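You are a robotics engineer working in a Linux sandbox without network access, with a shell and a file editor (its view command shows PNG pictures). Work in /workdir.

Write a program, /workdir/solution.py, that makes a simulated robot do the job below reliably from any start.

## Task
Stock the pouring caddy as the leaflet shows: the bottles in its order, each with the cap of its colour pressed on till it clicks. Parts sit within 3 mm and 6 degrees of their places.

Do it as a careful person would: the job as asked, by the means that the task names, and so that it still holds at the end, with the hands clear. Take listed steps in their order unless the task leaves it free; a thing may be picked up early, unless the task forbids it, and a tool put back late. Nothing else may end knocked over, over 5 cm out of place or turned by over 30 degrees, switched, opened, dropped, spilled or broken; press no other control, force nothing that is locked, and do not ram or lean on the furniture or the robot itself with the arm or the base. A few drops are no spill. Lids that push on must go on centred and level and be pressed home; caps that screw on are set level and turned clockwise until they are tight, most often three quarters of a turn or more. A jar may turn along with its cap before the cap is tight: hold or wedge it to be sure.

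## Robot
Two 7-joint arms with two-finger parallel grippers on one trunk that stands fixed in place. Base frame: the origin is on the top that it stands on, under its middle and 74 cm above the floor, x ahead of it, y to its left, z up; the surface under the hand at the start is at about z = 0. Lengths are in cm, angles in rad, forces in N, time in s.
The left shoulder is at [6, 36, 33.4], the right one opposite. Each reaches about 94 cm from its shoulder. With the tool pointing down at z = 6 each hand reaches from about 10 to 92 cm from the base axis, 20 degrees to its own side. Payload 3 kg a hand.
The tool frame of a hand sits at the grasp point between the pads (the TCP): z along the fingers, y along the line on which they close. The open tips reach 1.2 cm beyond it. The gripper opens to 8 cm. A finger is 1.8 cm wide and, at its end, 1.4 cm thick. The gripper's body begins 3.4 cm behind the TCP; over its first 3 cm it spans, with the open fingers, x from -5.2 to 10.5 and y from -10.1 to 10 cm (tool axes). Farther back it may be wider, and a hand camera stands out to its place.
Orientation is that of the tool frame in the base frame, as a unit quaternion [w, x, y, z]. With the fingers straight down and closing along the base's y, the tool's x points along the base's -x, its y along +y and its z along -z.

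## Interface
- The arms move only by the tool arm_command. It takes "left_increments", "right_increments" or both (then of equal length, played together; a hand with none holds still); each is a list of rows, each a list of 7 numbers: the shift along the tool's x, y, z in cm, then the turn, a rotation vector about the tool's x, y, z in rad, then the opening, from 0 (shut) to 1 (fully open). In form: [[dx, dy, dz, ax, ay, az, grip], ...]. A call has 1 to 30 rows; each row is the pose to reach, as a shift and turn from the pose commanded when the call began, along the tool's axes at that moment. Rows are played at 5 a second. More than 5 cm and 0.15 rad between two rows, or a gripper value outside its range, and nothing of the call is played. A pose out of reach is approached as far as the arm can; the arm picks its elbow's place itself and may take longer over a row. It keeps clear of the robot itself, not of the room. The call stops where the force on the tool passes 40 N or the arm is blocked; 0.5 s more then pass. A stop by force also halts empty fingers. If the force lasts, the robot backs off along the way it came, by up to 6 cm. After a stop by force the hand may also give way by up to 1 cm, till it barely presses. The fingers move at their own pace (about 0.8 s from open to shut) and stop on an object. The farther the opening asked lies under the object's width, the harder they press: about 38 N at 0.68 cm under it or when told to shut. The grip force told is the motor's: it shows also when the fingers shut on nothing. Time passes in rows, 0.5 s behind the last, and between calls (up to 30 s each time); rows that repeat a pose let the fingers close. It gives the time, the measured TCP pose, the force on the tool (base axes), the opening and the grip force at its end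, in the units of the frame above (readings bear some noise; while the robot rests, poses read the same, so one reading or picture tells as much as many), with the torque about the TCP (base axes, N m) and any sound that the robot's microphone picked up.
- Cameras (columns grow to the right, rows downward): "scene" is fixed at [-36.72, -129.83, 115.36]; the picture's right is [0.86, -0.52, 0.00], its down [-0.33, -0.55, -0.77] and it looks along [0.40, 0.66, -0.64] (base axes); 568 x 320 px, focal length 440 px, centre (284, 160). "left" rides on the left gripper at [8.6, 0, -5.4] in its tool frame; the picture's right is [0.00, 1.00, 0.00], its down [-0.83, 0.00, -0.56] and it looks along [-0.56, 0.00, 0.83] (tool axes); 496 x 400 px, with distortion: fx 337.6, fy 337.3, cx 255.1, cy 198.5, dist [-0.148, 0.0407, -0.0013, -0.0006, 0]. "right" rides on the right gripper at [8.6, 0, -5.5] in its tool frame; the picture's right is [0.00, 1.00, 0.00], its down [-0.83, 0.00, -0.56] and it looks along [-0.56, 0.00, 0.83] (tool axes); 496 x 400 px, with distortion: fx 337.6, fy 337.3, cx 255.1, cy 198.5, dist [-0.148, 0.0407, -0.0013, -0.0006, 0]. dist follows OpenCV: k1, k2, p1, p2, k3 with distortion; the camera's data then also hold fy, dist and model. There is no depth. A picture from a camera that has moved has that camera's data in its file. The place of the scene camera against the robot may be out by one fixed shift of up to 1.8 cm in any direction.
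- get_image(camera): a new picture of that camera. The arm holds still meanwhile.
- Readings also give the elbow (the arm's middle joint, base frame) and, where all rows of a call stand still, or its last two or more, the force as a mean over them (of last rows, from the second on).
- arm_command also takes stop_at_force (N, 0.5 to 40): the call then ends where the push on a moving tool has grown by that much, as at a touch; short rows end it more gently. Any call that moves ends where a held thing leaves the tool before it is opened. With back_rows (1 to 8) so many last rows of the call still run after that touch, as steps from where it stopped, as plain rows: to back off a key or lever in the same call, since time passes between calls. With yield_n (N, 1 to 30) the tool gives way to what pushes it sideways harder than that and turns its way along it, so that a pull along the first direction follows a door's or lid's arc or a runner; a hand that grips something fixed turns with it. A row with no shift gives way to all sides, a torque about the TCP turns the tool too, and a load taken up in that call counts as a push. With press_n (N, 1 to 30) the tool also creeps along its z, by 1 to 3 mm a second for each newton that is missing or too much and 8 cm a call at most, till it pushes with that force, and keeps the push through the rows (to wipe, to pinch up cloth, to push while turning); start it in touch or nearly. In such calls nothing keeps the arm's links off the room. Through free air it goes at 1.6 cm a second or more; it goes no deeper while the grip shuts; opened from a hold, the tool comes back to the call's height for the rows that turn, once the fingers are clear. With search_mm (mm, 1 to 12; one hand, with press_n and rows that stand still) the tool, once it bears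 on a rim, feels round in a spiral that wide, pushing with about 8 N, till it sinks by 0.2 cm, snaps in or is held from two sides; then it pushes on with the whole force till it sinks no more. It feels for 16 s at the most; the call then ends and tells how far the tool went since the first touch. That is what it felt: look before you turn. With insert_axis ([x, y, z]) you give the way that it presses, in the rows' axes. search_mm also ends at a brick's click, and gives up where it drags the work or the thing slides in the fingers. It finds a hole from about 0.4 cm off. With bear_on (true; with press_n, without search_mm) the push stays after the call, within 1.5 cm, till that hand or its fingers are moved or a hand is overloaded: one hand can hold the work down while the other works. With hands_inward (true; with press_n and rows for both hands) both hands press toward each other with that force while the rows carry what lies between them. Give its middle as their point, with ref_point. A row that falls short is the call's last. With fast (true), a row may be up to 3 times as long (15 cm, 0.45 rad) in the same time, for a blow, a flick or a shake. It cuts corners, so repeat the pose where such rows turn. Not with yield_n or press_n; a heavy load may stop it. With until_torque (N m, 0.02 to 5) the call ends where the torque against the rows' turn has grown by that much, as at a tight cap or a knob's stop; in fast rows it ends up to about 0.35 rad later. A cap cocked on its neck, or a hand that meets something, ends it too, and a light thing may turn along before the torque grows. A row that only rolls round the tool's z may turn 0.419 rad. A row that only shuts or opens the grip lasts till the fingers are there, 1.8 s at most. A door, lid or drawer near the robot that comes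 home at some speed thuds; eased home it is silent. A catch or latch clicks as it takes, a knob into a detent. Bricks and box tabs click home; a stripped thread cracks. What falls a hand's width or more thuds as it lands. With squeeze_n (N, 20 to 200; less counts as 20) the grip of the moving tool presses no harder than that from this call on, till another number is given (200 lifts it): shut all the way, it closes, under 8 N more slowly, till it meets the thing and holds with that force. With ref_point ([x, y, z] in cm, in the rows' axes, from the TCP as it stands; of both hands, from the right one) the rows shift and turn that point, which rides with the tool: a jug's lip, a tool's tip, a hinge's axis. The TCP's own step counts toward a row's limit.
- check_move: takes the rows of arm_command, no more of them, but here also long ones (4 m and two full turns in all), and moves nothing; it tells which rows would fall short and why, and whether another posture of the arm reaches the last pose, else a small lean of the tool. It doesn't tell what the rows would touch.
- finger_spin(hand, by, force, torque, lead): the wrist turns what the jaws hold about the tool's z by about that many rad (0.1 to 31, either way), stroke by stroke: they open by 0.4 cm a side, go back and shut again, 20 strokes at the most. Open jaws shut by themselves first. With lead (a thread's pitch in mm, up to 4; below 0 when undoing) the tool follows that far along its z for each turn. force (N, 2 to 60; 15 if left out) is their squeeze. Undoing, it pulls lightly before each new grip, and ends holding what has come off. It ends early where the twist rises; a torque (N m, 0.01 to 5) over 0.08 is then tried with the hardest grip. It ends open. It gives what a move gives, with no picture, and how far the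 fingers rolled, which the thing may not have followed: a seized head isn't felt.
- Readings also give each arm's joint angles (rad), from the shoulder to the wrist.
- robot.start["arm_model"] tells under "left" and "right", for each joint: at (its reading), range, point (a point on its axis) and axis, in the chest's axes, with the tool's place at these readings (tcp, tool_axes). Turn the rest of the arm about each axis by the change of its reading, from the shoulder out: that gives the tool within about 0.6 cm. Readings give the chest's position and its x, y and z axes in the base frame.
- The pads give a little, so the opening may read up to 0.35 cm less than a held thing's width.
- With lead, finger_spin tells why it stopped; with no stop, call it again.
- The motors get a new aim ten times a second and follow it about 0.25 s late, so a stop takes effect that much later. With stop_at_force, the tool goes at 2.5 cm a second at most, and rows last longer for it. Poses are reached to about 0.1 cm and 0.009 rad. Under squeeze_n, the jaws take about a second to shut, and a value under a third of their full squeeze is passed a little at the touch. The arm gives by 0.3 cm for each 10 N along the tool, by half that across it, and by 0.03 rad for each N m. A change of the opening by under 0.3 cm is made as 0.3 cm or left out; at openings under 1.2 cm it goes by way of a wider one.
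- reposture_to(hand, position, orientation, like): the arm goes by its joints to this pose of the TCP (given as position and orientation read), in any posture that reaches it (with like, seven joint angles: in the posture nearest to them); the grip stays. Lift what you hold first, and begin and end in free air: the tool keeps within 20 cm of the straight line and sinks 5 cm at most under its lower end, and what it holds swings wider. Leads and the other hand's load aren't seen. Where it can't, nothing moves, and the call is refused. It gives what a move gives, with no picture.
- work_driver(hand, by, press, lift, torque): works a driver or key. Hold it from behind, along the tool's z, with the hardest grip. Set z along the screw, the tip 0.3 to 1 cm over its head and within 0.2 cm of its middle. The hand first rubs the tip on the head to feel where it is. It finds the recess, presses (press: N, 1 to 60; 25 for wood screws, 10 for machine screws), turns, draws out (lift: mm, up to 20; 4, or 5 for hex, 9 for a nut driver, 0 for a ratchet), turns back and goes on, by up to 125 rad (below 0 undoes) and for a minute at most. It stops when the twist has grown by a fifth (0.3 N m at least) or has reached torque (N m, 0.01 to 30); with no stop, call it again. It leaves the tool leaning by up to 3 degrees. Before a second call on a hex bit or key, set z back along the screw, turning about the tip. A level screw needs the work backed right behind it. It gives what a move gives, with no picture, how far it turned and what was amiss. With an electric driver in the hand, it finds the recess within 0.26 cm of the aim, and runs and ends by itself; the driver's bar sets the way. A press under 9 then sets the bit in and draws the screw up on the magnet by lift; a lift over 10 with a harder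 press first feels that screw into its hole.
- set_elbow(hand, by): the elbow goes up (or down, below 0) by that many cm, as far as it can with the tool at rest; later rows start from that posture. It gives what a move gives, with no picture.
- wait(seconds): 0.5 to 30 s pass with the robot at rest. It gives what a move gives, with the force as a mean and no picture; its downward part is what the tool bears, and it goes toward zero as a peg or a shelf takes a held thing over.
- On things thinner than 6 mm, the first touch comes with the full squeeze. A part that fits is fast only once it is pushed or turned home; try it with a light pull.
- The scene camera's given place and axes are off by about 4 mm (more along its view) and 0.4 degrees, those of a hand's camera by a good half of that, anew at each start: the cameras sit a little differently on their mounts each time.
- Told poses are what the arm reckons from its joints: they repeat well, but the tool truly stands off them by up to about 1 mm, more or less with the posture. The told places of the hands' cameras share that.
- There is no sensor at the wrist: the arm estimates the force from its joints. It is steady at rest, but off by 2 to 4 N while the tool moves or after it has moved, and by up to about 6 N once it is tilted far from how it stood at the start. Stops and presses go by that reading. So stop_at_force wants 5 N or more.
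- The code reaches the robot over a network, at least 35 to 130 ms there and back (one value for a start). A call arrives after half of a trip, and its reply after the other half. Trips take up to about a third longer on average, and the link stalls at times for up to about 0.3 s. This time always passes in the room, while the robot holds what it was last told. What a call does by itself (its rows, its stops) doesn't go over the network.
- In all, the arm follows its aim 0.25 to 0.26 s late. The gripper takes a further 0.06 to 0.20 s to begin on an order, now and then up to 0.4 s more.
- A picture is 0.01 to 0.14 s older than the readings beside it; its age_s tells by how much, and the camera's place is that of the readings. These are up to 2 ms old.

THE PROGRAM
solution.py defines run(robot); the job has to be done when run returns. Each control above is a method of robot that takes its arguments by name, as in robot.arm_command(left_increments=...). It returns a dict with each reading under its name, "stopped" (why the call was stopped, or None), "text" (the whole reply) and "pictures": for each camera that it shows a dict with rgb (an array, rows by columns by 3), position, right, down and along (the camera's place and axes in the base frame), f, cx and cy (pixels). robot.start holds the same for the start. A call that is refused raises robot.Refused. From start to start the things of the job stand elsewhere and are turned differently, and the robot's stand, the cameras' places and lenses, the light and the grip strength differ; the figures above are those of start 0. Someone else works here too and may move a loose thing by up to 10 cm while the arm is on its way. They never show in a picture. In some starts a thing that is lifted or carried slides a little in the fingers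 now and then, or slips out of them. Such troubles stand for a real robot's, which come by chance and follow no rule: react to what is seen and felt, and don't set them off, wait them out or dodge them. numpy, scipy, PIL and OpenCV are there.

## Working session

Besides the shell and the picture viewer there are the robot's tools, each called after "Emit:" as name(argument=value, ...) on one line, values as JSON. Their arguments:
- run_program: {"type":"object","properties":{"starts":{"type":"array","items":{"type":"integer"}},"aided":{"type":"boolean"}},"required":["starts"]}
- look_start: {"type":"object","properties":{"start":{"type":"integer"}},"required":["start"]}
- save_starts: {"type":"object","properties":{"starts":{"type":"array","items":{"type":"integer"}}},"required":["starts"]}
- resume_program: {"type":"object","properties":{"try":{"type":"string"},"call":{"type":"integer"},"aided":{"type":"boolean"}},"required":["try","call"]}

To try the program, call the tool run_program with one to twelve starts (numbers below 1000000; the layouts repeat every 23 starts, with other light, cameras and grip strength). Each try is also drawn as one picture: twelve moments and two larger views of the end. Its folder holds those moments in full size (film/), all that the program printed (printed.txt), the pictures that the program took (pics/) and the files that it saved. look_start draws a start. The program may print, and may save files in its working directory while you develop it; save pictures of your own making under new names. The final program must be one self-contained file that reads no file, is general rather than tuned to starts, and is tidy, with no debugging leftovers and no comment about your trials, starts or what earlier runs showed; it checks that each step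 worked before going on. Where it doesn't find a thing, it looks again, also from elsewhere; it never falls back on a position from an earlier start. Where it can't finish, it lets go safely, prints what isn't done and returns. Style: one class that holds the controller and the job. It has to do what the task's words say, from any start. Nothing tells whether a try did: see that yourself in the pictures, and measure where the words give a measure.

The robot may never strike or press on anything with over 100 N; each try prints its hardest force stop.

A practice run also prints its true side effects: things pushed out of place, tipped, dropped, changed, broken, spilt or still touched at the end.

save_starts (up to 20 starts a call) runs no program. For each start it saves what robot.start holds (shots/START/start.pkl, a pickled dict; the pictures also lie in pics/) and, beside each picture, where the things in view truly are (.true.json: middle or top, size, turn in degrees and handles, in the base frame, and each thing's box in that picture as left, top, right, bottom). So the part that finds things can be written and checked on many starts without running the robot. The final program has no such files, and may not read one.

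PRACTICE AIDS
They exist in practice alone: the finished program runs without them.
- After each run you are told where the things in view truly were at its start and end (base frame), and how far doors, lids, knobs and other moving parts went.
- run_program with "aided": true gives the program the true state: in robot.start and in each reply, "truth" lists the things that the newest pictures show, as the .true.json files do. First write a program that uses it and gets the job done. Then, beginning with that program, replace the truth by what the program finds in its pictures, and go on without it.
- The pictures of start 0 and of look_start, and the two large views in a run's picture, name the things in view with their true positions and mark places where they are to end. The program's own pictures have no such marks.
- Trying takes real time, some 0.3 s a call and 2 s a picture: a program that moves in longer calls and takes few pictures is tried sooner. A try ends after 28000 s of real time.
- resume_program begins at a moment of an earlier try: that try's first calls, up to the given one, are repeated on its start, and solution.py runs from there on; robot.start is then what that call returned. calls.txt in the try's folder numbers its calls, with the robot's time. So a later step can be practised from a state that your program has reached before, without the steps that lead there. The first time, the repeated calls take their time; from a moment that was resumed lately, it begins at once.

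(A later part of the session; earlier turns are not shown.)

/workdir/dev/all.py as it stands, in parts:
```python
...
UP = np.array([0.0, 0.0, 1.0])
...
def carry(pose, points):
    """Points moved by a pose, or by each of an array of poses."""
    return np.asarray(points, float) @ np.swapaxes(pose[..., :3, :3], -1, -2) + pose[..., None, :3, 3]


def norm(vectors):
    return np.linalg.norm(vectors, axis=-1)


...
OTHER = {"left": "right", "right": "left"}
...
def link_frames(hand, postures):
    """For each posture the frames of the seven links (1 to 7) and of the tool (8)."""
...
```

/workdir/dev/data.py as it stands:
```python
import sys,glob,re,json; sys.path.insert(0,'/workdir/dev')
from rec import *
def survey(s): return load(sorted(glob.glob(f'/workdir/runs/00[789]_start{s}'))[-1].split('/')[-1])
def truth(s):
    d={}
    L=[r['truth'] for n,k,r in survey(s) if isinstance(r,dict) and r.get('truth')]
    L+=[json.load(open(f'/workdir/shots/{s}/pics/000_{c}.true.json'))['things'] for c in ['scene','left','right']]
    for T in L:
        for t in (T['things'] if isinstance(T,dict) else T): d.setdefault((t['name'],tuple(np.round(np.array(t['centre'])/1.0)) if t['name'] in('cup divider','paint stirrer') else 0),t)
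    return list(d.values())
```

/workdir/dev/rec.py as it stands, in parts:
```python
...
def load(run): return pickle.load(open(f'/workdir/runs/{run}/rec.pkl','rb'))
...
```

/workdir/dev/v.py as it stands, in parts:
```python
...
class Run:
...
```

```bash
cd /workdir && cat dev/build.py dev/hook.py dev/v.py dev/z.py dev/h.py dev/p.sh dev/e1.py dev/t17.py dev/t21.py
```

```text
"usage: build.py final | dev [only=0,1,2] [resume=RUN:CALL (my numbering)] [exp=FILE]"
import sys,glob,pickle,base64,zlib
src=''.join(open(f).read() for f in sorted(glob.glob('/workdir/src/[0-9]*.py')))
if sys.argv[1]=='dev':
    o=dict(a.split('=') for a in sys.argv[2:]); src+=open('/workdir/dev/hook.py').read()
    src+=f"_ONLY = {eval('['+o['only']+']') if 'only' in o else None}\n"
    if 'resume' in o:
        run,call=o['resume'].split(':'); call=int(call); d=pickle.load(open(f'/workdir/runs/{run}/rec.pkl','rb'))
        k=max(n for n in d['states'] if n<=call); st=d['states'][k]; log=d['log'][:call-d['first']+1]
        for n,note in d['notes']:
            if k<n<=call: st.update(note)
        for nm,kw,r in log:
            if isinstance(r,dict): st['reading'].update({a:b for a,b in r.items() if a not in('pictures','truth')})
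            for h in('left','right'):
                if h+'_increments' in kw: st['opening'][h]=kw[h+'_increments'][-1][6]*8
        theirs=d.get('skew',0); theirs+=sum(isinstance(r,str) for _,_,r in log)
        print('resume_program call =',call-theirs)
        src+=f"_FIRST = {call-theirs}\n_STATE = _pickle.loads(_zlib.decompress(_b64.b64decode({base64.b64encode(zlib.compress(pickle.dumps(st)))!r})))\n"
    else: src+="_FIRST, _STATE = 0, None\n"
    if 'exp' in o: src+=open(o['exp']).read()
compile(src,'s','exec'); open('/workdir/solution.py','w').write(src); print(len(src.split('\n')),'lines')


# ==== DEV HOOK (not in the final build)
import pickle as _pickle, time as _time, traceback as _tb, base64 as _b64, zlib as _zlib
np.set_printoptions(precision=2, suppress=True, linewidth=220)
_NAMES = {"caddy": "pouring caddy", "split cup": "split cup", "divider": "cup divider", "stirrer": "paint stirrer",
          "measuring cup": "measuring cup", "strainer": "flower strainer", "canvas": "small black canvas"}


class _Recorder:
    def __init__(self, robot, first=0):
        self._r, self.log, self.n = robot, [], first
        self.Refused, self.start = robot.Refused, robot.start
        self.log.append(("start", {}, self.slim(robot.start)))
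        self.truth = robot.start.get("truth")
        self.first = first

    @staticmethod
    def slim(r):
        r = dict(r)
        if r.get("pictures"):
            r["pictures"] = {c: {k: v for k, v in p.items() if k != "rgb"} for c, p in r["pictures"].items()}
        return r

    def __getattr__(self, name):
        def f(**kw):
            self.n += 1
            try:
                r = getattr(self._r, name)(**kw)
            except self._r.Refused as e:
                self.log.append((name, kw, str(e))); print(f"  [{self.n}] REFUSED", name, str(e)[:150])
                raise
            self.log.append((name, kw, self.slim(r)))
            if r.get("truth") is not None: self.truth = r["truth"]
            if r.get("stopped"): print(f"  [{self.n}] STOP {name}: {r['stopped'].split('; the commanded')[0].replace('the force on the tool changed by as much as was asked', 'touch')}")
            for line in (r.get("text") or "").split("\n"):
                if line and not line.startswith(("clock", "left", "right", "chest", "stops so far")) and name != "get_image" and "stopped" not in line[:10].lower(): print(f"  [{self.n}] TEXT {line[:200]}")
            return r
        return f


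class _Dev(CaddyStocker):
    notes, states, t0 = [], {}, _time.time()

    def say(self, *a):
        print(f"  [{self.robot.n}]", *a)

    def true_of(self, thing, near):
        name = _NAMES.get(thing.shape.name) or f"{thing.colour} {'paint bottle' if thing.shape is BOTTLE else 'spout cap'}"
        T = [t for t in self.robot.truth or [] if t["name"] == name]
        return min(T, key=lambda t: norm(np.array(t["centre"]) - near), default=None)

    def err(self, thing):
        if thing is None or thing.pose is None: return ""
        t = self.true_of(thing, thing.middle)
        return f"{thing} err {thing.middle - t['centre']} tilt {t['tilt']}" if t else ""

    def plain(self):
        index = lambda t: None if t is None else self.things.index(t)
        return dict(things=[(t.pose, index(t.base)) for t in self.things], mount={h: m.copy() for h, m in self.mount.items()},
                    load=self.load and (index(self.load.thing), self.load.hand, tuple(self.load.grip)), wood=dict(self.wood))

    def picture(self, hand):
        p = super().picture(hand)
        self.notes.append((self.robot.n, self.plain()))
        return p

    def plan_pick(self, thing):
        t = _time.process_time(); r = super().plan_pick(thing)
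        self.say(f"pick {thing} {thing.middle} {r.hand} lean {np.degrees(lean(r.pose @ r.grip.pose @ DOWN)):.0f} w{r.grip.width} cost {r.cost:.1f} q{r.posture} cpu {_time.process_time() - t:.1f}")
        return r

    def settle(self, hand, goal, point):
        n = self.robot.n; super().settle(hand, goal, point)
        self.say(f"settle x{self.robot.n - n} miss {(carry(goal, [point]) - carry(self.tool(hand), [point]))[0]} rot {six_of(inverse(goal) @ self.tool(hand))[3:] * 57.3}", self.err(self.current) if not self.load else "")

    def aim(self, host):
        g = self.load.grip.pose; h = host and host.pose
        super().aim(host)
        d = six_of(inverse(self.load.grip.pose) @ g)
        self.say(f"aim gap {self.read(self.load.hand, 'finger_gap'):.2f} dgrip {d[:3]} {d[3:] * 57.3} dhost {host and (host.pose - h)[:3, 3]}", self.err(self.held()), self.err(host))

    def place(self, put, host):
        self.say(f"put {'seat' if host else 'stopover'} {put.pose[:3, 3]} cost {put.cost:.1f} q{put.posture}")
        super().place(put, host)

    def set_fingers(self, hand, opening, **options):
        if self.load and opening > 0:
            self.say(f"release at {self.held().pose[:3, 3] - self.load.thing.goal[:3, 3]} F {self.read(hand, 'wrist_force')}")
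        super().set_fingers(hand, opening, **options)

    def is_seated(self, thing, pictures):
        r = super().is_seated(thing, pictures)
        self.say("seated", r, thing.pose is not None and six_of(inverse(thing.goal) @ thing.pose) * (1, 1, 1, 57.3, 57.3, 57.3), self.err(thing))
        return r

    def step(self, thing):
        self.current = thing
        if not self.load:
            st = self.plain(); index = self.things.index
            st.update(reading={k: v for k, v in self.reading.items() if k not in ("pictures", "truth")}, opening=dict(self.opening), done=[index(t) for t in self.done],
                      last_seen={index(t): v for t, v in self.last_seen.items()}, room=[tuple(s) for s in self.room_solids], grid=(self.grid[0, 0], self.grid[-1, -1]), free=np.packbits(self.free),
                      data={k: v for k, v in self.pad_views["left"][0].data.items() if k != "rgb"}, thing=index(thing))
            self.states[self.robot.n] = st
        print(f"== [{self.robot.n}] t={self.reading['clock']:.0f} real={_time.time() - self.t0:.0f} {thing}")
        super().step(thing)

    def restore(self, st):
        T = self.things
        for t, (pose, base) in zip(T, st["things"]): t.pose, t.base = pose, None if base is None else T[base]
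        self.load = st["load"] and Load(T[st["load"][0]], st["load"][1], Grip(*st["load"][2]))
        self.mount, self.wood, self.opening = st["mount"], st["wood"], st["opening"]
        self.reading = {**st["reading"], **self.reading}
        self.done, self.last_seen = {T[i] for i in st["done"]}, {T[i]: v for i, v in st["last_seen"].items()}
        self.room_solids = [Solid(*s) for s in st["room"]]
        self.grid = table_grid(st["grid"][0], st["grid"][1] + CELL / 2)
        self.free = np.unpackbits(st["free"])[:self.grid[..., 0].size].reshape(self.grid.shape[:2]).astype(bool)
        view = Picture({**st["data"], "rgb": np.zeros((400, 496, 3), np.uint8)}, "left", np.eye(4), CAMERA, [])
        self.pad_views = {h: [view] * 5 for h in HANDS}

    def start_up(self):
        if not _STATE: super().start_up()

    def survey(self):
        if _STATE: return self.restore(_STATE)
        super().survey()
        print("survey: missing", [str(t) for t in self.things if t.pose is None], "caddy", self.caddy.middle)

    def put_in(self, thing):
        i = self.stock.index(thing)
        if thing in self.done or _STATE and i + 3 < _STATE["thing"]: return
        if _ONLY is None or i in _ONLY: super().put_in(thing)


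def run(robot):
    r = _Recorder(robot, _FIRST)
    c = _Dev(r)
    try:
        c.work()
    except Exception:
        _tb.print_exc(file=__import__("sys").stdout)
    print(f"END calls {r.n} t={c.reading['clock']:.0f} real={_time.time() - c.t0:.0f} cpu={_time.process_time():.0f}")
    _pickle.dump(dict(log=r.log, first=r.first, notes=c.notes, states=c.states), open("rec.pkl", "wb"))


"v.py RUN a:b|i,j cols scale [crop=x0,y0,x1,y1] [draw] : montage of a run's pictures -> pics/m.png"
from lib import *
import os
class Run:
    def __init__(s,name):
        s.dir=sorted(glob.glob(f'/workdir/runs/{name}'))[-1]; d=pickle.load(open(s.dir+'/rec.pkl','rb')); s.log,s.first,s.notes,s.states=d['log'],d['first'],dict(d['notes']),d['states']
        s.files=sorted((f for f in glob.glob(s.dir+'/pics/*.png') if not os.path.basename(f).startswith('000')),key=lambda f:int(os.path.basename(f).split('_')[0]))
        s.shots=[i+s.first for i,(n,k,r) in enumerate(s.log) if n=='get_image']; s.files=s.files[-len(s.shots):]
    def reading(s,n):
        rd={}
        for nm,k,r in s.log[:n-s.first+1]:
            if isinstance(r,dict): rd.update(r)
        return rd
    def world(s,n):
        st=s.notes[n]; c=CaddyStocker(type('R',(),dict(start=s.reading(n))))
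        for t,(p,b) in zip(c.things,st['things']): t.pose,t.base=p,None if b is None else c.things[b]
        c.mount,c.wood=st['mount'],st['wood']; c.load=st['load'] and Load(c.things[st['load'][0]],st['load'][1],Grip(*st['load'][2]))
        for h in HANDS: c.opening[h]=float(c.read(h,'finger_gap'))
        return c
    def picture(s,n):
        c=s.world(n); h=s.log[n-s.first][1]['camera']; d=dict(s.log[n-s.first][2]['pictures'][h]); d['rgb']=cv2.imread(s.files[s.shots.index(n)])[...,::-1].copy()
        T=c.tool(h); arms=arm_solids(OTHER[h],c.posture(OTHER[h]))+arm_solids(h,c.posture(h),False)[:12]
        return Picture(d,h,T,c.mount[h],finger_solids(T,c.read(h,'finger_gap'))+TRUNK+arms,c.wood[h])
    def truth(s,n): return s.log[n-s.first][2].get('truth')
    def pick(s,spec):
        if ':' in spec: a,b=map(int,spec.split(':')); return [n for n in s.shots if a<=n<=b]
        return [min(s.shots,key=lambda n:abs(n-int(k))) for k in spec.split(',')]
if __name__=='__main__':
    R=Run(sys.argv[1]); ims=[]; sc=float(sys.argv[4]); o=dict((a+'=').split('=')[:2] for a in sys.argv[5:])
    for n in R.pick(sys.argv[2]):
        P=R.picture(n); c=R.world(n)
        T=[t for t in c.things if t.pose is not None and t is not c.leaflet]+([c.held()] if c.load and c.load.hand==P.hand else []) if 'draw' in o else []
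        im=cv2.resize(P.data['rgb'],None,fx=sc,fy=sc,interpolation=cv2.INTER_CUBIC if sc>1 else cv2.INTER_AREA)
        for t in T:
            if P.shows(t.probes).any():
                pts=outline(P,t,c.solids(t))[0]
                for u in (P.project(pts)+.5)*sc-.5 if len(pts) else []: cv2.circle(im,tuple(np.int32(u*16)),10,(0,255,0),-1,shift=4)
        im=np.ascontiguousarray(im[::-1,::-1])
        if 'crop' in o: x0,y0,x1,y1=(int(int(v)*sc) for v in o['crop'].split(',')); im=im[y0:y1,x0:x1].copy()
        cv2.putText(im,str(n),(3,14),0,.5,(255,0,0),1); ims.append(im)
    mont(ims,int(sys.argv[3]),'/workdir/pics/m.png',1)
"z.py RUN i,j thing_index half cols : zoomed crops around a thing (or the load) with its z axis drawn (red dot = foot)"
from v import *
R=Run(sys.argv[1]); ims=[]; half=int(sys.argv[4]); sc=180/half
for n in R.pick(sys.argv[2]):
    P=R.picture(n); c=R.world(n); t=c.stock[int(sys.argv[3])]
    if c.load and c.load.thing is t: t=c.held()
    if t.pose is None: continue
    u=P.project([t.middle])[0]; M=np.array([[-sc,0,180+sc*u[0]],[0,-sc,180+sc*u[1]]])
    im=cv2.warpAffine(P.data['rgb'],M,(360,360),flags=cv2.INTER_CUBIC)
    if len(sys.argv)>6:
        for q in P.project(outline(P,t,[])[0]): cv2.circle(im,tuple(np.int32(M@[*q,1])),1,(0,255,0),-1)
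    cv2.circle(im,tuple(np.int32(M@[*P.project([t.pose[:3,3]])[0],1])),2,(255,0,0),-1)
    cv2.putText(im,str(n),(3,14),0,.5,(255,0,0),1); ims.append(im)
mont(ims,int(sys.argv[5]),'/workdir/pics/m.png',1)
"h.py RUN a:b : per-call trace of the load's height over its seat and forces"
from v import *
R=Run(sys.argv[1]); a,b=map(int,sys.argv[2].split(':'))
for n in range(a,b+1):
    nm,kw,r=R.log[n-R.first]
    if nm=='get_image' or isinstance(r,str): print(n,nm); continue
    c=R.world(max(k for k in R.notes if k<=n)); c.reading=R.reading(n); h=[x for x in HANDS if x+'_increments' in kw or kw.get('hand')==x]
    if not h: continue
    h=h[0]; rows=kw.get(h+'_increments',[])
    print(n,nm,len(rows),{k:v for k,v in kw.items() if 'incre' not in k and k not in('position','orientation','like','hand','insert_axis')},'t',r['clock'],'tcp',c.tool(h)[:3,3],'F',c.read(h,'wrist_force'),'gap',c.read(h,'finger_gap'),c.read(h,'finger_force'),
      ('off',c.held().pose[:3,3]-c.load.thing.goal[:3,3]) if c.load and c.load.thing.host.pose is not None else '',(r['stopped'] or '')[:70])
#!/bin/bash
# p.sh RUN [from [to]] : compact printed.txt
grep -v "stops so far" /workdir/runs/$1/printed.txt | sed -e 's/; the commanded.*//' -e 's/the force on the tool changed by as much as was asked/touch/' -e 's/ q\[.*//' -e 's/  */ /g' -e 's/stopped in //' -e 's/arm_command: //' -e 's/\[ /[/g' | awk -v a=${2:-0} -v b=${3:-99999} '{ if (match($0,/^(== | )\[[0-9]+\]/)) { s=$0; sub(/^[^[]*\[/,"",s); n=s+0 } if (n>=a && n<=b) print }' | grep -v "^Not done" | cut -c1-${W:-170}

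def _work(self):
    self.restore(_STATE)
    thing, hand, grip = self.load; self.current = thing
    def st(tag): self.say(tag, "off", self.held().pose[:3, 3] - thing.goal[:3, 3], "F", self.read(hand, "wrist_force"), "gap", self.read(hand, "finger_gap"), {k: v for k, v in self.reading.items() if not k.startswith(("left", "right", "chest", "text", "pict", "truth", "arm_"))})
    st("start")
    nominal = [g for g in CAP.grips[2:4] if (inverse(g.pose) @ grip.pose)[0, 0] > .5][0]
    self.say("fit vs nominal", six_of(inverse(nominal.pose) @ grip.pose), (grip.pose - nominal.pose)[:3, 3])
    G = nominal.pose.copy(); 
    seen = inverse(self.held().pose) @ self.tool(hand)
    self.load = Load(thing, hand, nominal)
    st("nominal")
    self.glide(hand, shift(z=0.5) @ self.tool(hand))
    goal = shift(*(thing.goal[:3, 3] + 2.3 * UP - self.held().pose[:3, 3])) @ self.tool(hand)
    self.glide(hand, goal); self.settle(hand, goal, np.zeros(3)); st("above")
    self.picture(hand)
    self.glide(hand, shift(z=-2.6) @ self.tool(hand), stride=0.4, stop_at_force=7); st("touch")
    self.picture(hand)
    for force in (10, 15, 22, 30):
        self.play(hand, np.zeros((6, 6)), press_n=force, insert_axis=(-self.tool(hand)[2, :3]).tolist()) if False else self.glide(hand, shift(z=-2.0) @ self.tool(hand), stride=0.15, stop_at_force=force)
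        st(f"press {force}")
        self.picture(hand)
    self.glide(hand, shift(z=0.3) @ self.tool(hand)); st("eased")
    self.set_fingers(hand, 3)
    self.load = None; thing.pose = thing.goal
    self.glide(hand, shift(z=3) @ self.tool(hand))
    self.picture(hand)
    self.glide(hand, shift(z=5) @ self.tool(hand))
    self.picture(hand)
_Dev.work = _work
from t16 import *
def world(k):
    c=Off(survey(k)); W,room,c.grid,c.free=pickle.load(open(f'/workdir/dev/world{k}.pkl','rb')); c.room_solids=[Solid(*r) for r in room]
    for t,(p,b) in zip(c.things,W): t.pose=p; t.base=None if b is None else c.things[b]
    return c
def gname(t,g): 
    if g.loose: return 'L'
    i=[x.pose is g.pose for x in t.shape.grips].index(True)
    return f"L{i}" if g.loose else f"{np.degrees(lean(g.pose@DOWN)):.0f}{'ab'[i%2]}"+'e'*(g.width!=t.shape.grips[0].width)
if __name__=='__main__':
  for k in map(int,sys.argv[1:]):
    c=world(k); out=[]; t00=time.time()
    for t in c.stock:
        o=f'{t.colour[:2]}{t.shape.name[:3]}:'
        for n in range(3):
            try: p=c.plan_pick(t)
            except Setback as e: o+='FAIL(%d fin)'%len(c.finishers(t)); break
            put=c.reach_seat(p.hand,p.grip,t); o+=f'{p.hand[0]}{gname(t,p.grip)}/{p.cost:.0f}'+'*'*int(p.park[0]==0 or bool(put and put.park[0]==0))
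            if put: break
            put=c.reach_stopover(p.hand,p.grip,t,c.finishers(t)); t.pose=put.pose; o+='>'
        t.pose=t.goal; t.base=t.host; out.append(o if 'FAIL' in o or 'L' in o or float(o.split('/')[-1].strip('*'))>(13 if t.shape in (CAP,DIVIDER) else 7) else '')
    print(k,round(time.time()-t00),' '.join(filter(None,out)),flush=True)
from v import *
def stats(h,a,b,o,c):
    P=np.linspace(a,b,30); F=link_frames(h,P); T=F[:,8,:3,3]; d=unit(T[-1]-T[0]); off=norm(np.cross(T-T[0],d)).max(); sink=min(T[0,2],T[-1,2])-T[:,2].min()
    sp=hand_spheres(8); wrist, wr = link_spheres(F, (5, 6)); upper, ur = link_spheres(F, (1, 2)); g = carry(F[:, 8], sp[:, :3])
    far, fr = np.hstack([wrist[:, 3:], g]), np.r_[wr[3:], sp[:, 3]]
    own = (norm(far[:, :, None] - upper[:, None]) - fr[:, None] - ur).min()
    oth=Solids(arm_solids(OTHER[h],o)); tr=Solids(TRUNK); oth.FAR=tr.FAR=30
    return f"off {off:.0f} sink {sink:.0f} own {own:.1f} other {min(oth.room(*link_spheres(F,range(2,7))).min(),oth.room(g,sp[:,3]).min()):.0f} trunk {min(tr.room(*link_spheres(F,range(3,7))).min(),tr.room(g,sp[:,3]).min()):.0f} lim {limit_room(b).min():.2f} j{limit_room(b).argmin()+1}",own
for name in sys.argv[1:]:
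    R=Run(name); rd={}; seen=set(); owns=[]
    for i,(n,k,r) in enumerate(R.log):
        if n=='reposture_to':
            h=k['hand']; a=np.array(rd[h+'_joint angles']); b=np.array(k['like']); s,own=stats(h,a,b,np.array(rd[OTHER[h]+'_joint angles']),None)
            if isinstance(r,str):
                if tuple(b.round(1)) not in seen: print(name,i,h[0],a,b,s,r[:30]); seen.add(tuple(b.round(1)))
            else:
                e=np.abs(np.array(r[h+'_joint angles'])-b).max(); owns.append(own)
                if e>.12: print('  missed',i,h[0],b,np.array(r[h+'_joint angles']),s)
        if isinstance(r,dict): rd.update(r)
    print(len(owns),'ok; least own',np.sort(owns)[:6])
```

```bash
cd /workdir/dev && export OMP_NUM_THREADS=1 OPENBLAS_NUM_THREADS=1 && cat lib.py | head -20 && python3 t21.py 012_start0 012_start6 012_start10 2>&1 | cut -c1-230 | head -50; python3 - <<'E'
import pickle
d=pickle.load(open('/workdir/runs/012_start0/rec.pkl','rb'))
print({r[:200] for n,k,r in d['log'] if isinstance(r,str)})
d=pickle.load(open('/workdir/runs/013_start6/rec.pkl','rb'))
print([(n,r.get('heard','-')) for n,k,r in d['log'] if isinstance(r,dict) and n!='get_image'])
E
```

```text
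import sys,glob; sys.path.insert(0,'/workdir/dev')
from data import *
exec(compile(''.join(open(_f).read() for _f in sorted(glob.glob('/workdir/src/[0-9]*.py'))),'/workdir/dev/all.py','exec')); open('/workdir/dev/all.py','w').write(''.join(open(_f).read() for _f in sorted(glob.glob('/workdir/src/[0-9]*.py'))))
np.set_printoptions(precision=2,suppress=True,linewidth=220)
KINDS={'pouring caddy':(CADDY,'brown',0),'split cup':(SPLIT_CUP,'white',90),'cup divider':(DIVIDER,'teal',90),'paint stirrer':(STIRRER,'table',0),'measuring cup':(MEASURING_CUP,'sky',0),'flower strainer':(STRAINER,'pink',0),'small black canvas':(CANVAS,'black',0)}
def true_thing(t):
    n=t['name']
    if n.endswith('paint bottle'): sh,c,a=BOTTLE,n.split()[0],0
    elif n.endswith('spout cap'): sh,c,a=CAP,n.split()[0],0
    elif n in KINDS: sh,c,a=KINDS[n]
    else: return None
    return Thing(sh,c,shift(*t['centre'])@turn('z',np.radians(t['yaw']+a))@turn('y',-np.radians(t['tilt']) if t['tilt']>20 else 0)@shift(*-sh.middle))
def true_things(s): return [t for t in map(true_thing,truth(s)) if t]
def tool_of(rd,h):
    T=shift(*rd[h+'_position']); T[:3,:3]=Rotation.from_quat(np.roll(rd[h+'_orientation'],-1)).as_matrix(); return T
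def pictures_of(log,mounts=None):
    out=[]
    for i,c,p,rd,_ in pics(log):
        if c=='scene': continue
        T=tool_of(rd,c); o=OTHER[c]
012_start0 23 l [ 0.74 -0.13  0.28  2.1   0.3   1.7   0.44] [0.99 0.48 0.23 1.37 0.45 1.54 1.14] off 1 sink 0 own 22.1 other 2 trunk 8 lim 0.91 j6 it found no way there; nothing
  missed 30 l [ 0.85 -0.17 -0.16  1.37 -0.16  1.39  0.45] [ 0.72 -0.17 -0.05  1.36 -0.12  1.39  0.43] off 5 sink 0 own 28.9 other 9 trunk 9 lim 0.92 j4
  missed 31 l [ 0.74 -0.88 -0.52  1.45 -0.29  1.41 -0.24] [ 0.26 -0.68 -0.5   1.45  0.18  1.4  -0.52] off 6 sink 0 own 28.9 other 30 trunk 21 lim 0.84 j2
  missed 96 l [ 0.73 -1.1  -0.68  2.03  0.21  1.1  -1.64] [ 0.39 -0.88 -0.61  2.01  0.59  1.22 -1.9 ] off 3 sink 0 own 23.2 other 30 trunk 19 lim 0.62 j2
  missed 97 l [ 1.16 -1.29 -0.39  2.06  0.3   0.61 -2.14] [ 0.86 -1.16 -0.38  2.02  0.75  0.75 -2.42] off 4 sink 0 own 22.0 other 30 trunk 16 lim 0.43 j2
012_start0 163 l [-0.02 -0.2  -1.38  1.91  0.01  1.3  -0.81] [ 0.53  0.1  -1.08  2.72  0.13  2.04 -0.42] off 13 sink 2 own 2.6 other 30 trunk 3 lim 0.31 j4 it found no way there; nothing
012_start0 722 l [ 0.37  0.72  0.85  1.74 -0.25  0.9  -1.06] [ 0.98  0.83  0.52  1.31 -0.42  1.11 -0.81] off 1 sink 1 own 27.4 other 3 trunk 4 lim 0.86 j4 it found no way there; nothing
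012_start0 723 l [ 0.37  0.72  0.85  1.74 -0.25  0.9  -1.06] [ 1.03  0.81  0.43  1.31 -0.35  1.09 -1.37] off 1 sink 1 own 27.4 other 5 trunk 5 lim 0.86 j4 it found no way there; nothing
012_start0 724 l [ 0.37  0.72  0.85  1.74 -0.25  0.9  -1.06] [ 0.77  0.98  0.89  1.28 -0.76  1.22 -0.68] off 0 sink 0 own 27.4 other 3 trunk 4 lim 0.74 j2 it found no way there; nothing
012_start0 725 l [ 0.37  0.72  0.85  1.74 -0.25  0.9  -1.06] [ 0.9   0.87  0.64  1.3  -0.53  1.14 -2.08] off 1 sink 0 own 27.4 other 5 trunk 6 lim 0.85 j2 it found no way there; nothing
012_start0 726 l [ 0.37  0.72  0.85  1.74 -0.25  0.9  -1.06] [ 0.69  1.08  1.05  1.27 -0.92  1.29 -1.93] off 1 sink 0 own 27.4 other 5 trunk 6 lim 0.64 j2 it found no way there; nothing
012_start0 727 l [ 0.37  0.72  0.85  1.74 -0.25  0.9  -1.06] [ 1.03  0.81  0.44  1.31 -0.36  1.09  0.73] off 1 sink 1 own 27.4 other 3 trunk 4 lim 0.86 j4 it found no way there; nothing
012_start0 728 l [ 0.37  0.72  0.85  1.74 -0.25  0.9  -1.06] [ 0.64  1.18  1.21  1.26 -1.08  1.38 -1.36] off 1 sink 0 own 27.4 other 5 trunk 6 lim 0.54 j2 it found no way there; nothing
107 ok; least own [ 3.18  3.32 10.35 10.41 11.41 11.54]
  missed 39 l [ 0.37 -0.05 -0.59  2.44 -0.04  0.75  0.34] [ 0.2  -0.04 -0.43  2.44 -0.02  0.75  0.31] off 14 sink 0 own 19.9 other 10 trunk 9 lim 0.59 j4
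012_start6 76 l [ 1.52  0.31 -2.08  2.85 -2.58 -0.51 -0.82] [ 1.47  0.01 -1.98  2.2  -2.15 -0.11 -0.48] off 4 sink 0 own 2.6 other 30 trunk 8 lim 0.46 j6 it found no way there; nothing
012_start6 136 l [ 1.47 -0.04 -1.47  2.48  1.14  1.21  0.09] [ 0.98  0.63 -2.13  2.73  0.9   1.25  0.45] off 9 sink 3 own 9.1 other 30 trunk 18 lim 0.30 j4 it found no way there; nothing
012_start6 137 l [ 1.47 -0.04 -1.47  2.48  1.14  1.21  0.09] [ 1.14  0.49 -2.15  2.77  1.09  1.24  0.48] off 6 sink 1 own 6.9 other 30 trunk 17 lim 0.26 j4 it found no way there; nothing
012_start6 138 l [ 1.47 -0.04 -1.47  2.48  1.14  1.21  0.09] [ 0.93  0.54 -2.1   2.77  1.17  1.36  0.59] off 7 sink 2 own 6.1 other 30 trunk 16 lim 0.26 j4 it found no way there; nothing
012_start6 139 l [ 1.47 -0.04 -1.47  2.48  1.14  1.21  0.09] [ 0.82  0.66 -2.06  2.81  1.18  1.32  0.48] off 9 sink 2 own 4.7 other 30 trunk 15 lim 0.22 j4 it found no way there; nothing
012_start6 140 l [ 1.47 -0.04 -1.47  2.48  1.14  1.21  0.09] [ 1.1   0.61 -2.26  2.89  1.04  1.33  0.54] off 8 sink 2 own 4.7 other 30 trunk 12 lim 0.14 j4 it found no way there; nothing
012_start6 141 l [ 1.47 -0.04 -1.47  2.48  1.14  1.21  0.09] [ 1.07  0.65 -2.17  2.89  1.19  1.27  0.4 ] off 7 sink 2 own 3.3 other 30 trunk 13 lim 0.14 j4 it found no way there; nothing
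  missed 190 l [ 0.11 -0.02 -0.07  2.53  0.21  1.33 -2.97] [-0.07 -0.02  0.11  2.53  0.22  1.33 -2.98] off 0 sink 0 own 13.8 other 30 trunk 17 lim 0.50 j4
  missed 200 l [ 0.1  -0.02 -0.06  2.53  0.22  1.33 -2.98] [-0.07 -0.02  0.11  2.52  0.22  1.33 -2.98] off 0 sink 0 own 17.4 other 30 trunk 21 lim 0.50 j4
  missed 210 l [ 0.1  -0.02 -0.06  2.53  0.22  1.33 -2.98] [-0.08 -0.02  0.11  2.53  0.22  1.32 -2.98] off 0 sink 0 own 17.4 other 30 trunk 21 lim 0.50 j4
  missed 224 l [ 0.1  -0.02 -0.06  2.53  0.22  1.33 -2.98] [-0.08 -0.02  0.12  2.53  0.22  1.32 -2.98] off 0 sink 0 own 17.4 other 30 trunk 21 lim 0.50 j4
  missed 235 l [ 0.1  -0.02 -0.06  2.53  0.22  1.32 -2.98] [-0.08 -0.02  0.12  2.53  0.22  1.32 -2.98] off 0 sink 0 own 17.4 other 30 trunk 22 lim 0.50 j4
  missed 245 l [ 0.1  -0.02 -0.06  2.53  0.22  1.32 -2.98] [-0.08 -0.02  0.12  2.53  0.22  1.33 -2.98] off 0 sink 0 own 17.5 other 30 trunk 21 lim 0.50 j4
  missed 257 l [ 0.12 -0.03 -0.08  2.53  0.21  1.32 -2.97] [-0.08 -0.03  0.12  2.53  0.22  1.32 -2.98] off 0 sink 0 own 17.4 other 30 trunk 22 lim 0.50 j4
  missed 269 l [ 0.13 -0.03 -0.08  2.53  0.21  1.32 -2.97] [-0.08 -0.02  0.12  2.53  0.22  1.32 -2.98] off 0 sink 0 own 17.3 other 30 trunk 21 lim 0.50 j4
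  missed 283 l [ 0.13 -0.03 -0.09  2.53  0.21  1.32 -2.97] [-0.08 -0.03  0.13  2.53  0.22  1.32 -2.98] off 0 sink 0 own 17.4 other 30 trunk 21 lim 0.50 j4
  missed 293 l [ 0.16 -0.03 -0.11  2.54  0.21  1.31 -2.97] [-0.08 -0.04  0.13  2.54  0.22  1.31 -2.98] off 0 sink 0 own 17.2 other 30 trunk 21 lim 0.49 j4
  missed 304 l [ 0.16 -0.04 -0.11  2.54  0.21  1.3  -2.97] [-0.08 -0.04  0.13  2.54  0.22  1.3  -2.98] off 0 sink 0 own 17.2 other 30 trunk 21 lim 0.49 j4
  missed 314 l [ 0.18 -0.04 -0.13  2.55  0.21  1.3  -2.97] [-0.08 -0.04  0.13  2.55  0.21  1.3  -2.97] off 0 sink 0 own 17.2 other 30 trunk 21 lim 0.48 j4
  missed 392 l [ 0.22 -0.07 -0.18  2.57  0.2   1.26 -2.96] [ 0.1  -0.07 -0.05  2.57  0.2   1.27 -2.96] off 0 sink 0 own 16.9 other 30 trunk 22 lim 0.46 j4
  missed 406 l [ 0.21 -0.07 -0.17  2.57  0.2   1.26 -2.96] [ 0.09 -0.07 -0.04  2.57  0.21  1.26 -2.96] off 0 sink 0 own 16.9 other 30 trunk 21 lim 0.46 j4
  missed 420 l [ 0.22 -0.07 -0.17  2.58  0.2   1.26 -2.96] [ 0.08 -0.07 -0.03  2.58  0.21  1.26 -2.97] off 0 sink 0 own 16.7 other 30 trunk 21 lim 0.45 j4
  missed 430 l [ 0.2  -0.07 -0.16  2.57  0.2   1.26 -2.96] [ 0.07 -0.07 -0.02  2.57  0.21  1.26 -2.97] off 0 sink 0 own 16.8 other 30 trunk 21 lim 0.46 j4
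  missed 440 l [ 0.18 -0.07 -0.14  2.57  0.21  1.26 -2.96] [ 0.06 -0.07 -0.01  2.57  0.21  1.26 -2.97] off 0 sink 0 own 16.8 other 30 trunk 21 lim 0.46 j4
  missed 450 l [ 0.18 -0.07 -0.14  2.57  0.21  1.26 -2.96] [ 0.05 -0.07 -0.01  2.57  0.21  1.26 -2.97] off 0 sink 0 own 16.8 other 30 trunk 21 lim 0.46 j4
  missed 460 l [ 0.19 -0.07 -0.14  2.57  0.21  1.26 -2.96] [ 0.05 -0.07 -0.    2.57  0.22  1.27 -2.97] off 0 sink 0 own 16.9 other 30 trunk 22 lim 0.46 j4
  missed 501 l [ 0.31 -0.09 -0.26  2.59  0.18  1.23 -2.94] [ 0.17 -0.09 -0.12  2.58  0.19  1.24 -2.96] off 0 sink 0 own 16.7 other 30 trunk 22 lim 0.44 j4
012_start6 697 l [ 0.83  0.2  -0.13  2.17 -0.03  1.03 -2.69] [ 1.06  0.56  0.29  1.7  -0.19  0.91 -2.51] off 4 sink 0 own 22.8 other 3 trunk 4 lim 1.13 j7 it found no way there; nothing
012_start6 698 l [ 0.83  0.2  -0.13  2.17 -0.03  1.03 -2.69] [ 1.11  0.55  0.22  1.7  -0.15  0.91 -3.06] off 4 sink 0 own 22.8 other 2 trunk 3 lim 0.58 j7 it found no way there; nothing
111 ok; least own [0.66 1.66 2.62 2.66 4.32 4.87]
  missed 145 l [ 1.09  0.05  0.08  2.18 -1.93  0.29 -0.61] [ 0.94  0.05  0.23  2.18 -1.94  0.29 -0.61] off 1 sink 0 own 24.5 other 7 trunk 7 lim 0.85 j4
  missed 160 l [ 0.16  0.08  0.34  2.46 -0.47  1.03 -2.21] [ 0.28  0.08  0.22  2.46 -0.46  1.02 -2.21] off 3 sink 0 own 21.5 other 24 trunk 16 lim 0.57 j4
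  missed 161 l [-0.33 -0.    0.5   2.53  0.3   1.37 -2.91] [ 0.1  -0.    0.07  2.54  0.3   1.37 -2.91] off 2 sink 0 own 17.0 other 30 trunk 19 lim 0.50 j4
  missed 171 l [-0.34 -0.03  0.51  2.55  0.3   1.34 -2.91] [ 0.09 -0.02  0.08  2.55  0.29  1.34 -2.91] off 0 sink 0 own 16.5 other 30 trunk 20 lim 0.48 j4
  missed 740 r [ 1.22  0.06  0.06  2.35  0.04  0.79 -0.05] [ 1.08  0.06  0.2   2.35  0.04  0.8  -0.04] off 1 sink 0 own 20.9 other 8 trunk 2 lim 0.68 j4
{'it found no way there; nothing moved'}
[('start', '-'), ('arm_command', '-'), ('arm_command', '-'), ('arm_command', '-'), ('arm_command', '-'), ('arm_command', '-'), ('arm_command', '-'), ('wait', '-'), ('arm_command', '-'), ('wait', '-'), ('arm_command', '-'), ('wait', '-'), ('arm_command', '-'), ('wait', '-'), ('arm_command', 'snap'), ('wait', '-'), ('arm_command', '-'), ('wait', '-'), ('arm_command', '-'), ('arm_command', '-'), ('arm_command', '-'), ('wait', '-'), ('arm_command', '-'), ('wait', '-')]
```

```bash
cd /workdir/dev && export OMP_NUM_THREADS=1 OPENBLAS_NUM_THREADS=1 && cat > t22.py <<'E'
from v import *
def pts(h,q):
    F=link_frames(h,q)[0]; o=F[:,:3,3]; T=F[8]
    return dict(col=np.linspace(o[0]+5*UP,o[1],8),up=np.linspace(o[1],o[4],8),fore=np.linspace(o[4],o[5],8),wr=np.linspace(o[5],o[7],3),fl=carry(T,[(0,0,-16),(0,0,-11)]),palm=carry(T,[(0,-8,-7),(0,0,-7),(0,8,-7)]),tcp=carry(T,[(0,0,0)]),cam=carry(T,[(9,0,-6.6)]))
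def d(a,b): return norm(a[:,None]-b).min()
rows=[]
for name in sys.argv[1:]:
    R=Run(name); rd={}; seen=set()
    for i,(n,k,r) in enumerate(R.log):
        if n=='reposture_to':
            h=k['hand']; ok=not isinstance(r,str); b=np.array(r[h+'_joint angles'] if ok else k['like']); key=tuple(b.round(1))
            if key not in seen:
                seen.add(key); A=pts(h,b); B=pts(OTHER[h],np.array(rd[OTHER[h]+'_joint angles'])); allB=np.vstack(list(B.values()))
                rows.append((ok,name[4:],i,[d(A[x],A[y]) for x in('fl','palm','tcp','cam') for y in('col','up')]+[d(A[x],allB) for x in('fore','wr','fl','palm','tcp','cam')],b[3:]))
        if isinstance(r,dict): rd.update(r)
print('fl-col fl-up palm-col palm-up tcp-col tcp-up cam-col cam-up | other: fore wr fl palm tcp cam')
for ok,n,i,v,b in sorted(rows,key=lambda r:r[0]):
    if not ok or min(v)<19: print('ok ' if ok else 'REF',n,i,np.round(v).astype(int),b)
E
python3 t22.py 012_start0 012_start6 012_start10 | cut -c1-200
```

```text
fl-col fl-up palm-col palm-up tcp-col tcp-up cam-col cam-up | other: fore wr fl palm tcp cam
REF start0 23 [68 48 60 41 66 50 66 46 31 29 24 20 18 16] [1.37 0.45 1.54 1.14]
REF start0 163 [21 23 17 19 10 13 17 17 81 92 84 77 76 84] [ 2.72  0.13  2.04 -0.42]
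REF start0 722 [74 49 67 47 74 56 70 48 20 18 17 13 17 24] [ 1.31 -0.42  1.11 -0.81]
REF start0 723 [74 49 66 46 74 56 74 52 20 18 17 17 17 26] [ 1.31 -0.35  1.09 -1.37]
REF start0 724 [74 49 67 47 74 55 70 47 21 18 17 13 17 24] [ 1.28 -0.76  1.22 -0.68]
REF start0 725 [74 49 68 47 74 56 80 58 20 18 17 15 17 25] [ 1.3  -0.53  1.14 -2.08]
REF start0 726 [74 49 68 45 74 54 80 56 21 18 17 15 17 25] [ 1.27 -0.92  1.29 -1.93]
REF start0 727 [74 49 70 49 74 56 67 47 20 18 17 13 17 12] [ 1.31 -0.36  1.09  0.73]
REF start0 728 [74 49 66 43 74 54 77 51 21 18 17 17 17 26] [ 1.26 -1.08  1.38 -1.36]
REF start6 76 [ 46  41  49  48  57  56  58  53  82  95  97 100 106 109] [ 2.2  -2.15 -0.11 -0.48]
REF start6 136 [ 35  35  27  28  33  36  32  32  70 100 104  98 102  98] [2.73 0.9  1.25 0.45]
REF start6 137 [ 34  34  26  27  34  37  33  33  71  98 102  94  98  96] [2.77 1.09 1.24 0.48]
REF start6 138 [ 33  34  25  27  33  36  34  34  73  99 103  94 100 100] [2.77 1.17 1.36 0.59]
REF start6 139 [ 32  33  24  26  32  36  32  33  72  99 103  95 101  99] [2.81 1.18 1.32 0.48]
REF start6 140 [29 30 21 22 28 32 29 29 69 96 99 91 95 94] [2.89 1.04 1.33 0.54]
REF start6 141 [ 30  31  22  25  30  34  30  30  69  95 100  92  98  95] [2.89 1.19 1.27 0.4 ]
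REF start6 697 [67 49 64 51 67 58 75 60 23 20 19 12 19 24] [ 1.7  -0.19  0.91 -2.51]
REF start6 698 [67 49 67 54 67 58 76 62 23 20 19 11 19 20] [ 1.7  -0.15  0.91 -3.06]
ok  start0 11 [27 27 24 24 18 18 20 19 67 64 64 56 64 67] [ 2.65 -0.02  1.88  0.09]
ok  start0 24 [63 49 56 46 64 56 66 54 33 31 25 23 19 16] [1.8  0.55 1.1  1.49]
ok  start0 40 [60 49 54 47 60 57 65 57 31 24 22 16 22 28] [ 1.96 -0.55  0.97 -1.76]
ok  start0 127 [59 49 56 53 59 59 51 48 26 20 19 17 20 28] [ 2.06 -0.18  0.72 -0.31]
ok  start0 174 [21 25 14 19 14 20 16 17 75 76 70 62 64 66] [2.87 0.37 1.61 0.2 ]
ok  start6 24 [26 26 23 23 17 17 19 19 69 67 66 59 67 69] [ 2.67 -0.01  1.9  -0.09]
ok  start6 143 [26 27 18 22 26 32 26 27 72 94 98 89 96 95] [3.   1.17 1.23 0.44]
ok  start6 699 [67 49 62 49 67 58 74 59 24 20 19 14 19 26] [ 1.68 -0.42  0.96 -2.11]
ok  start10 35 [68 48 59 42 65 51 65 47 23 17 17 18 19 27] [ 1.44 -0.35  1.45 -1.13]
```

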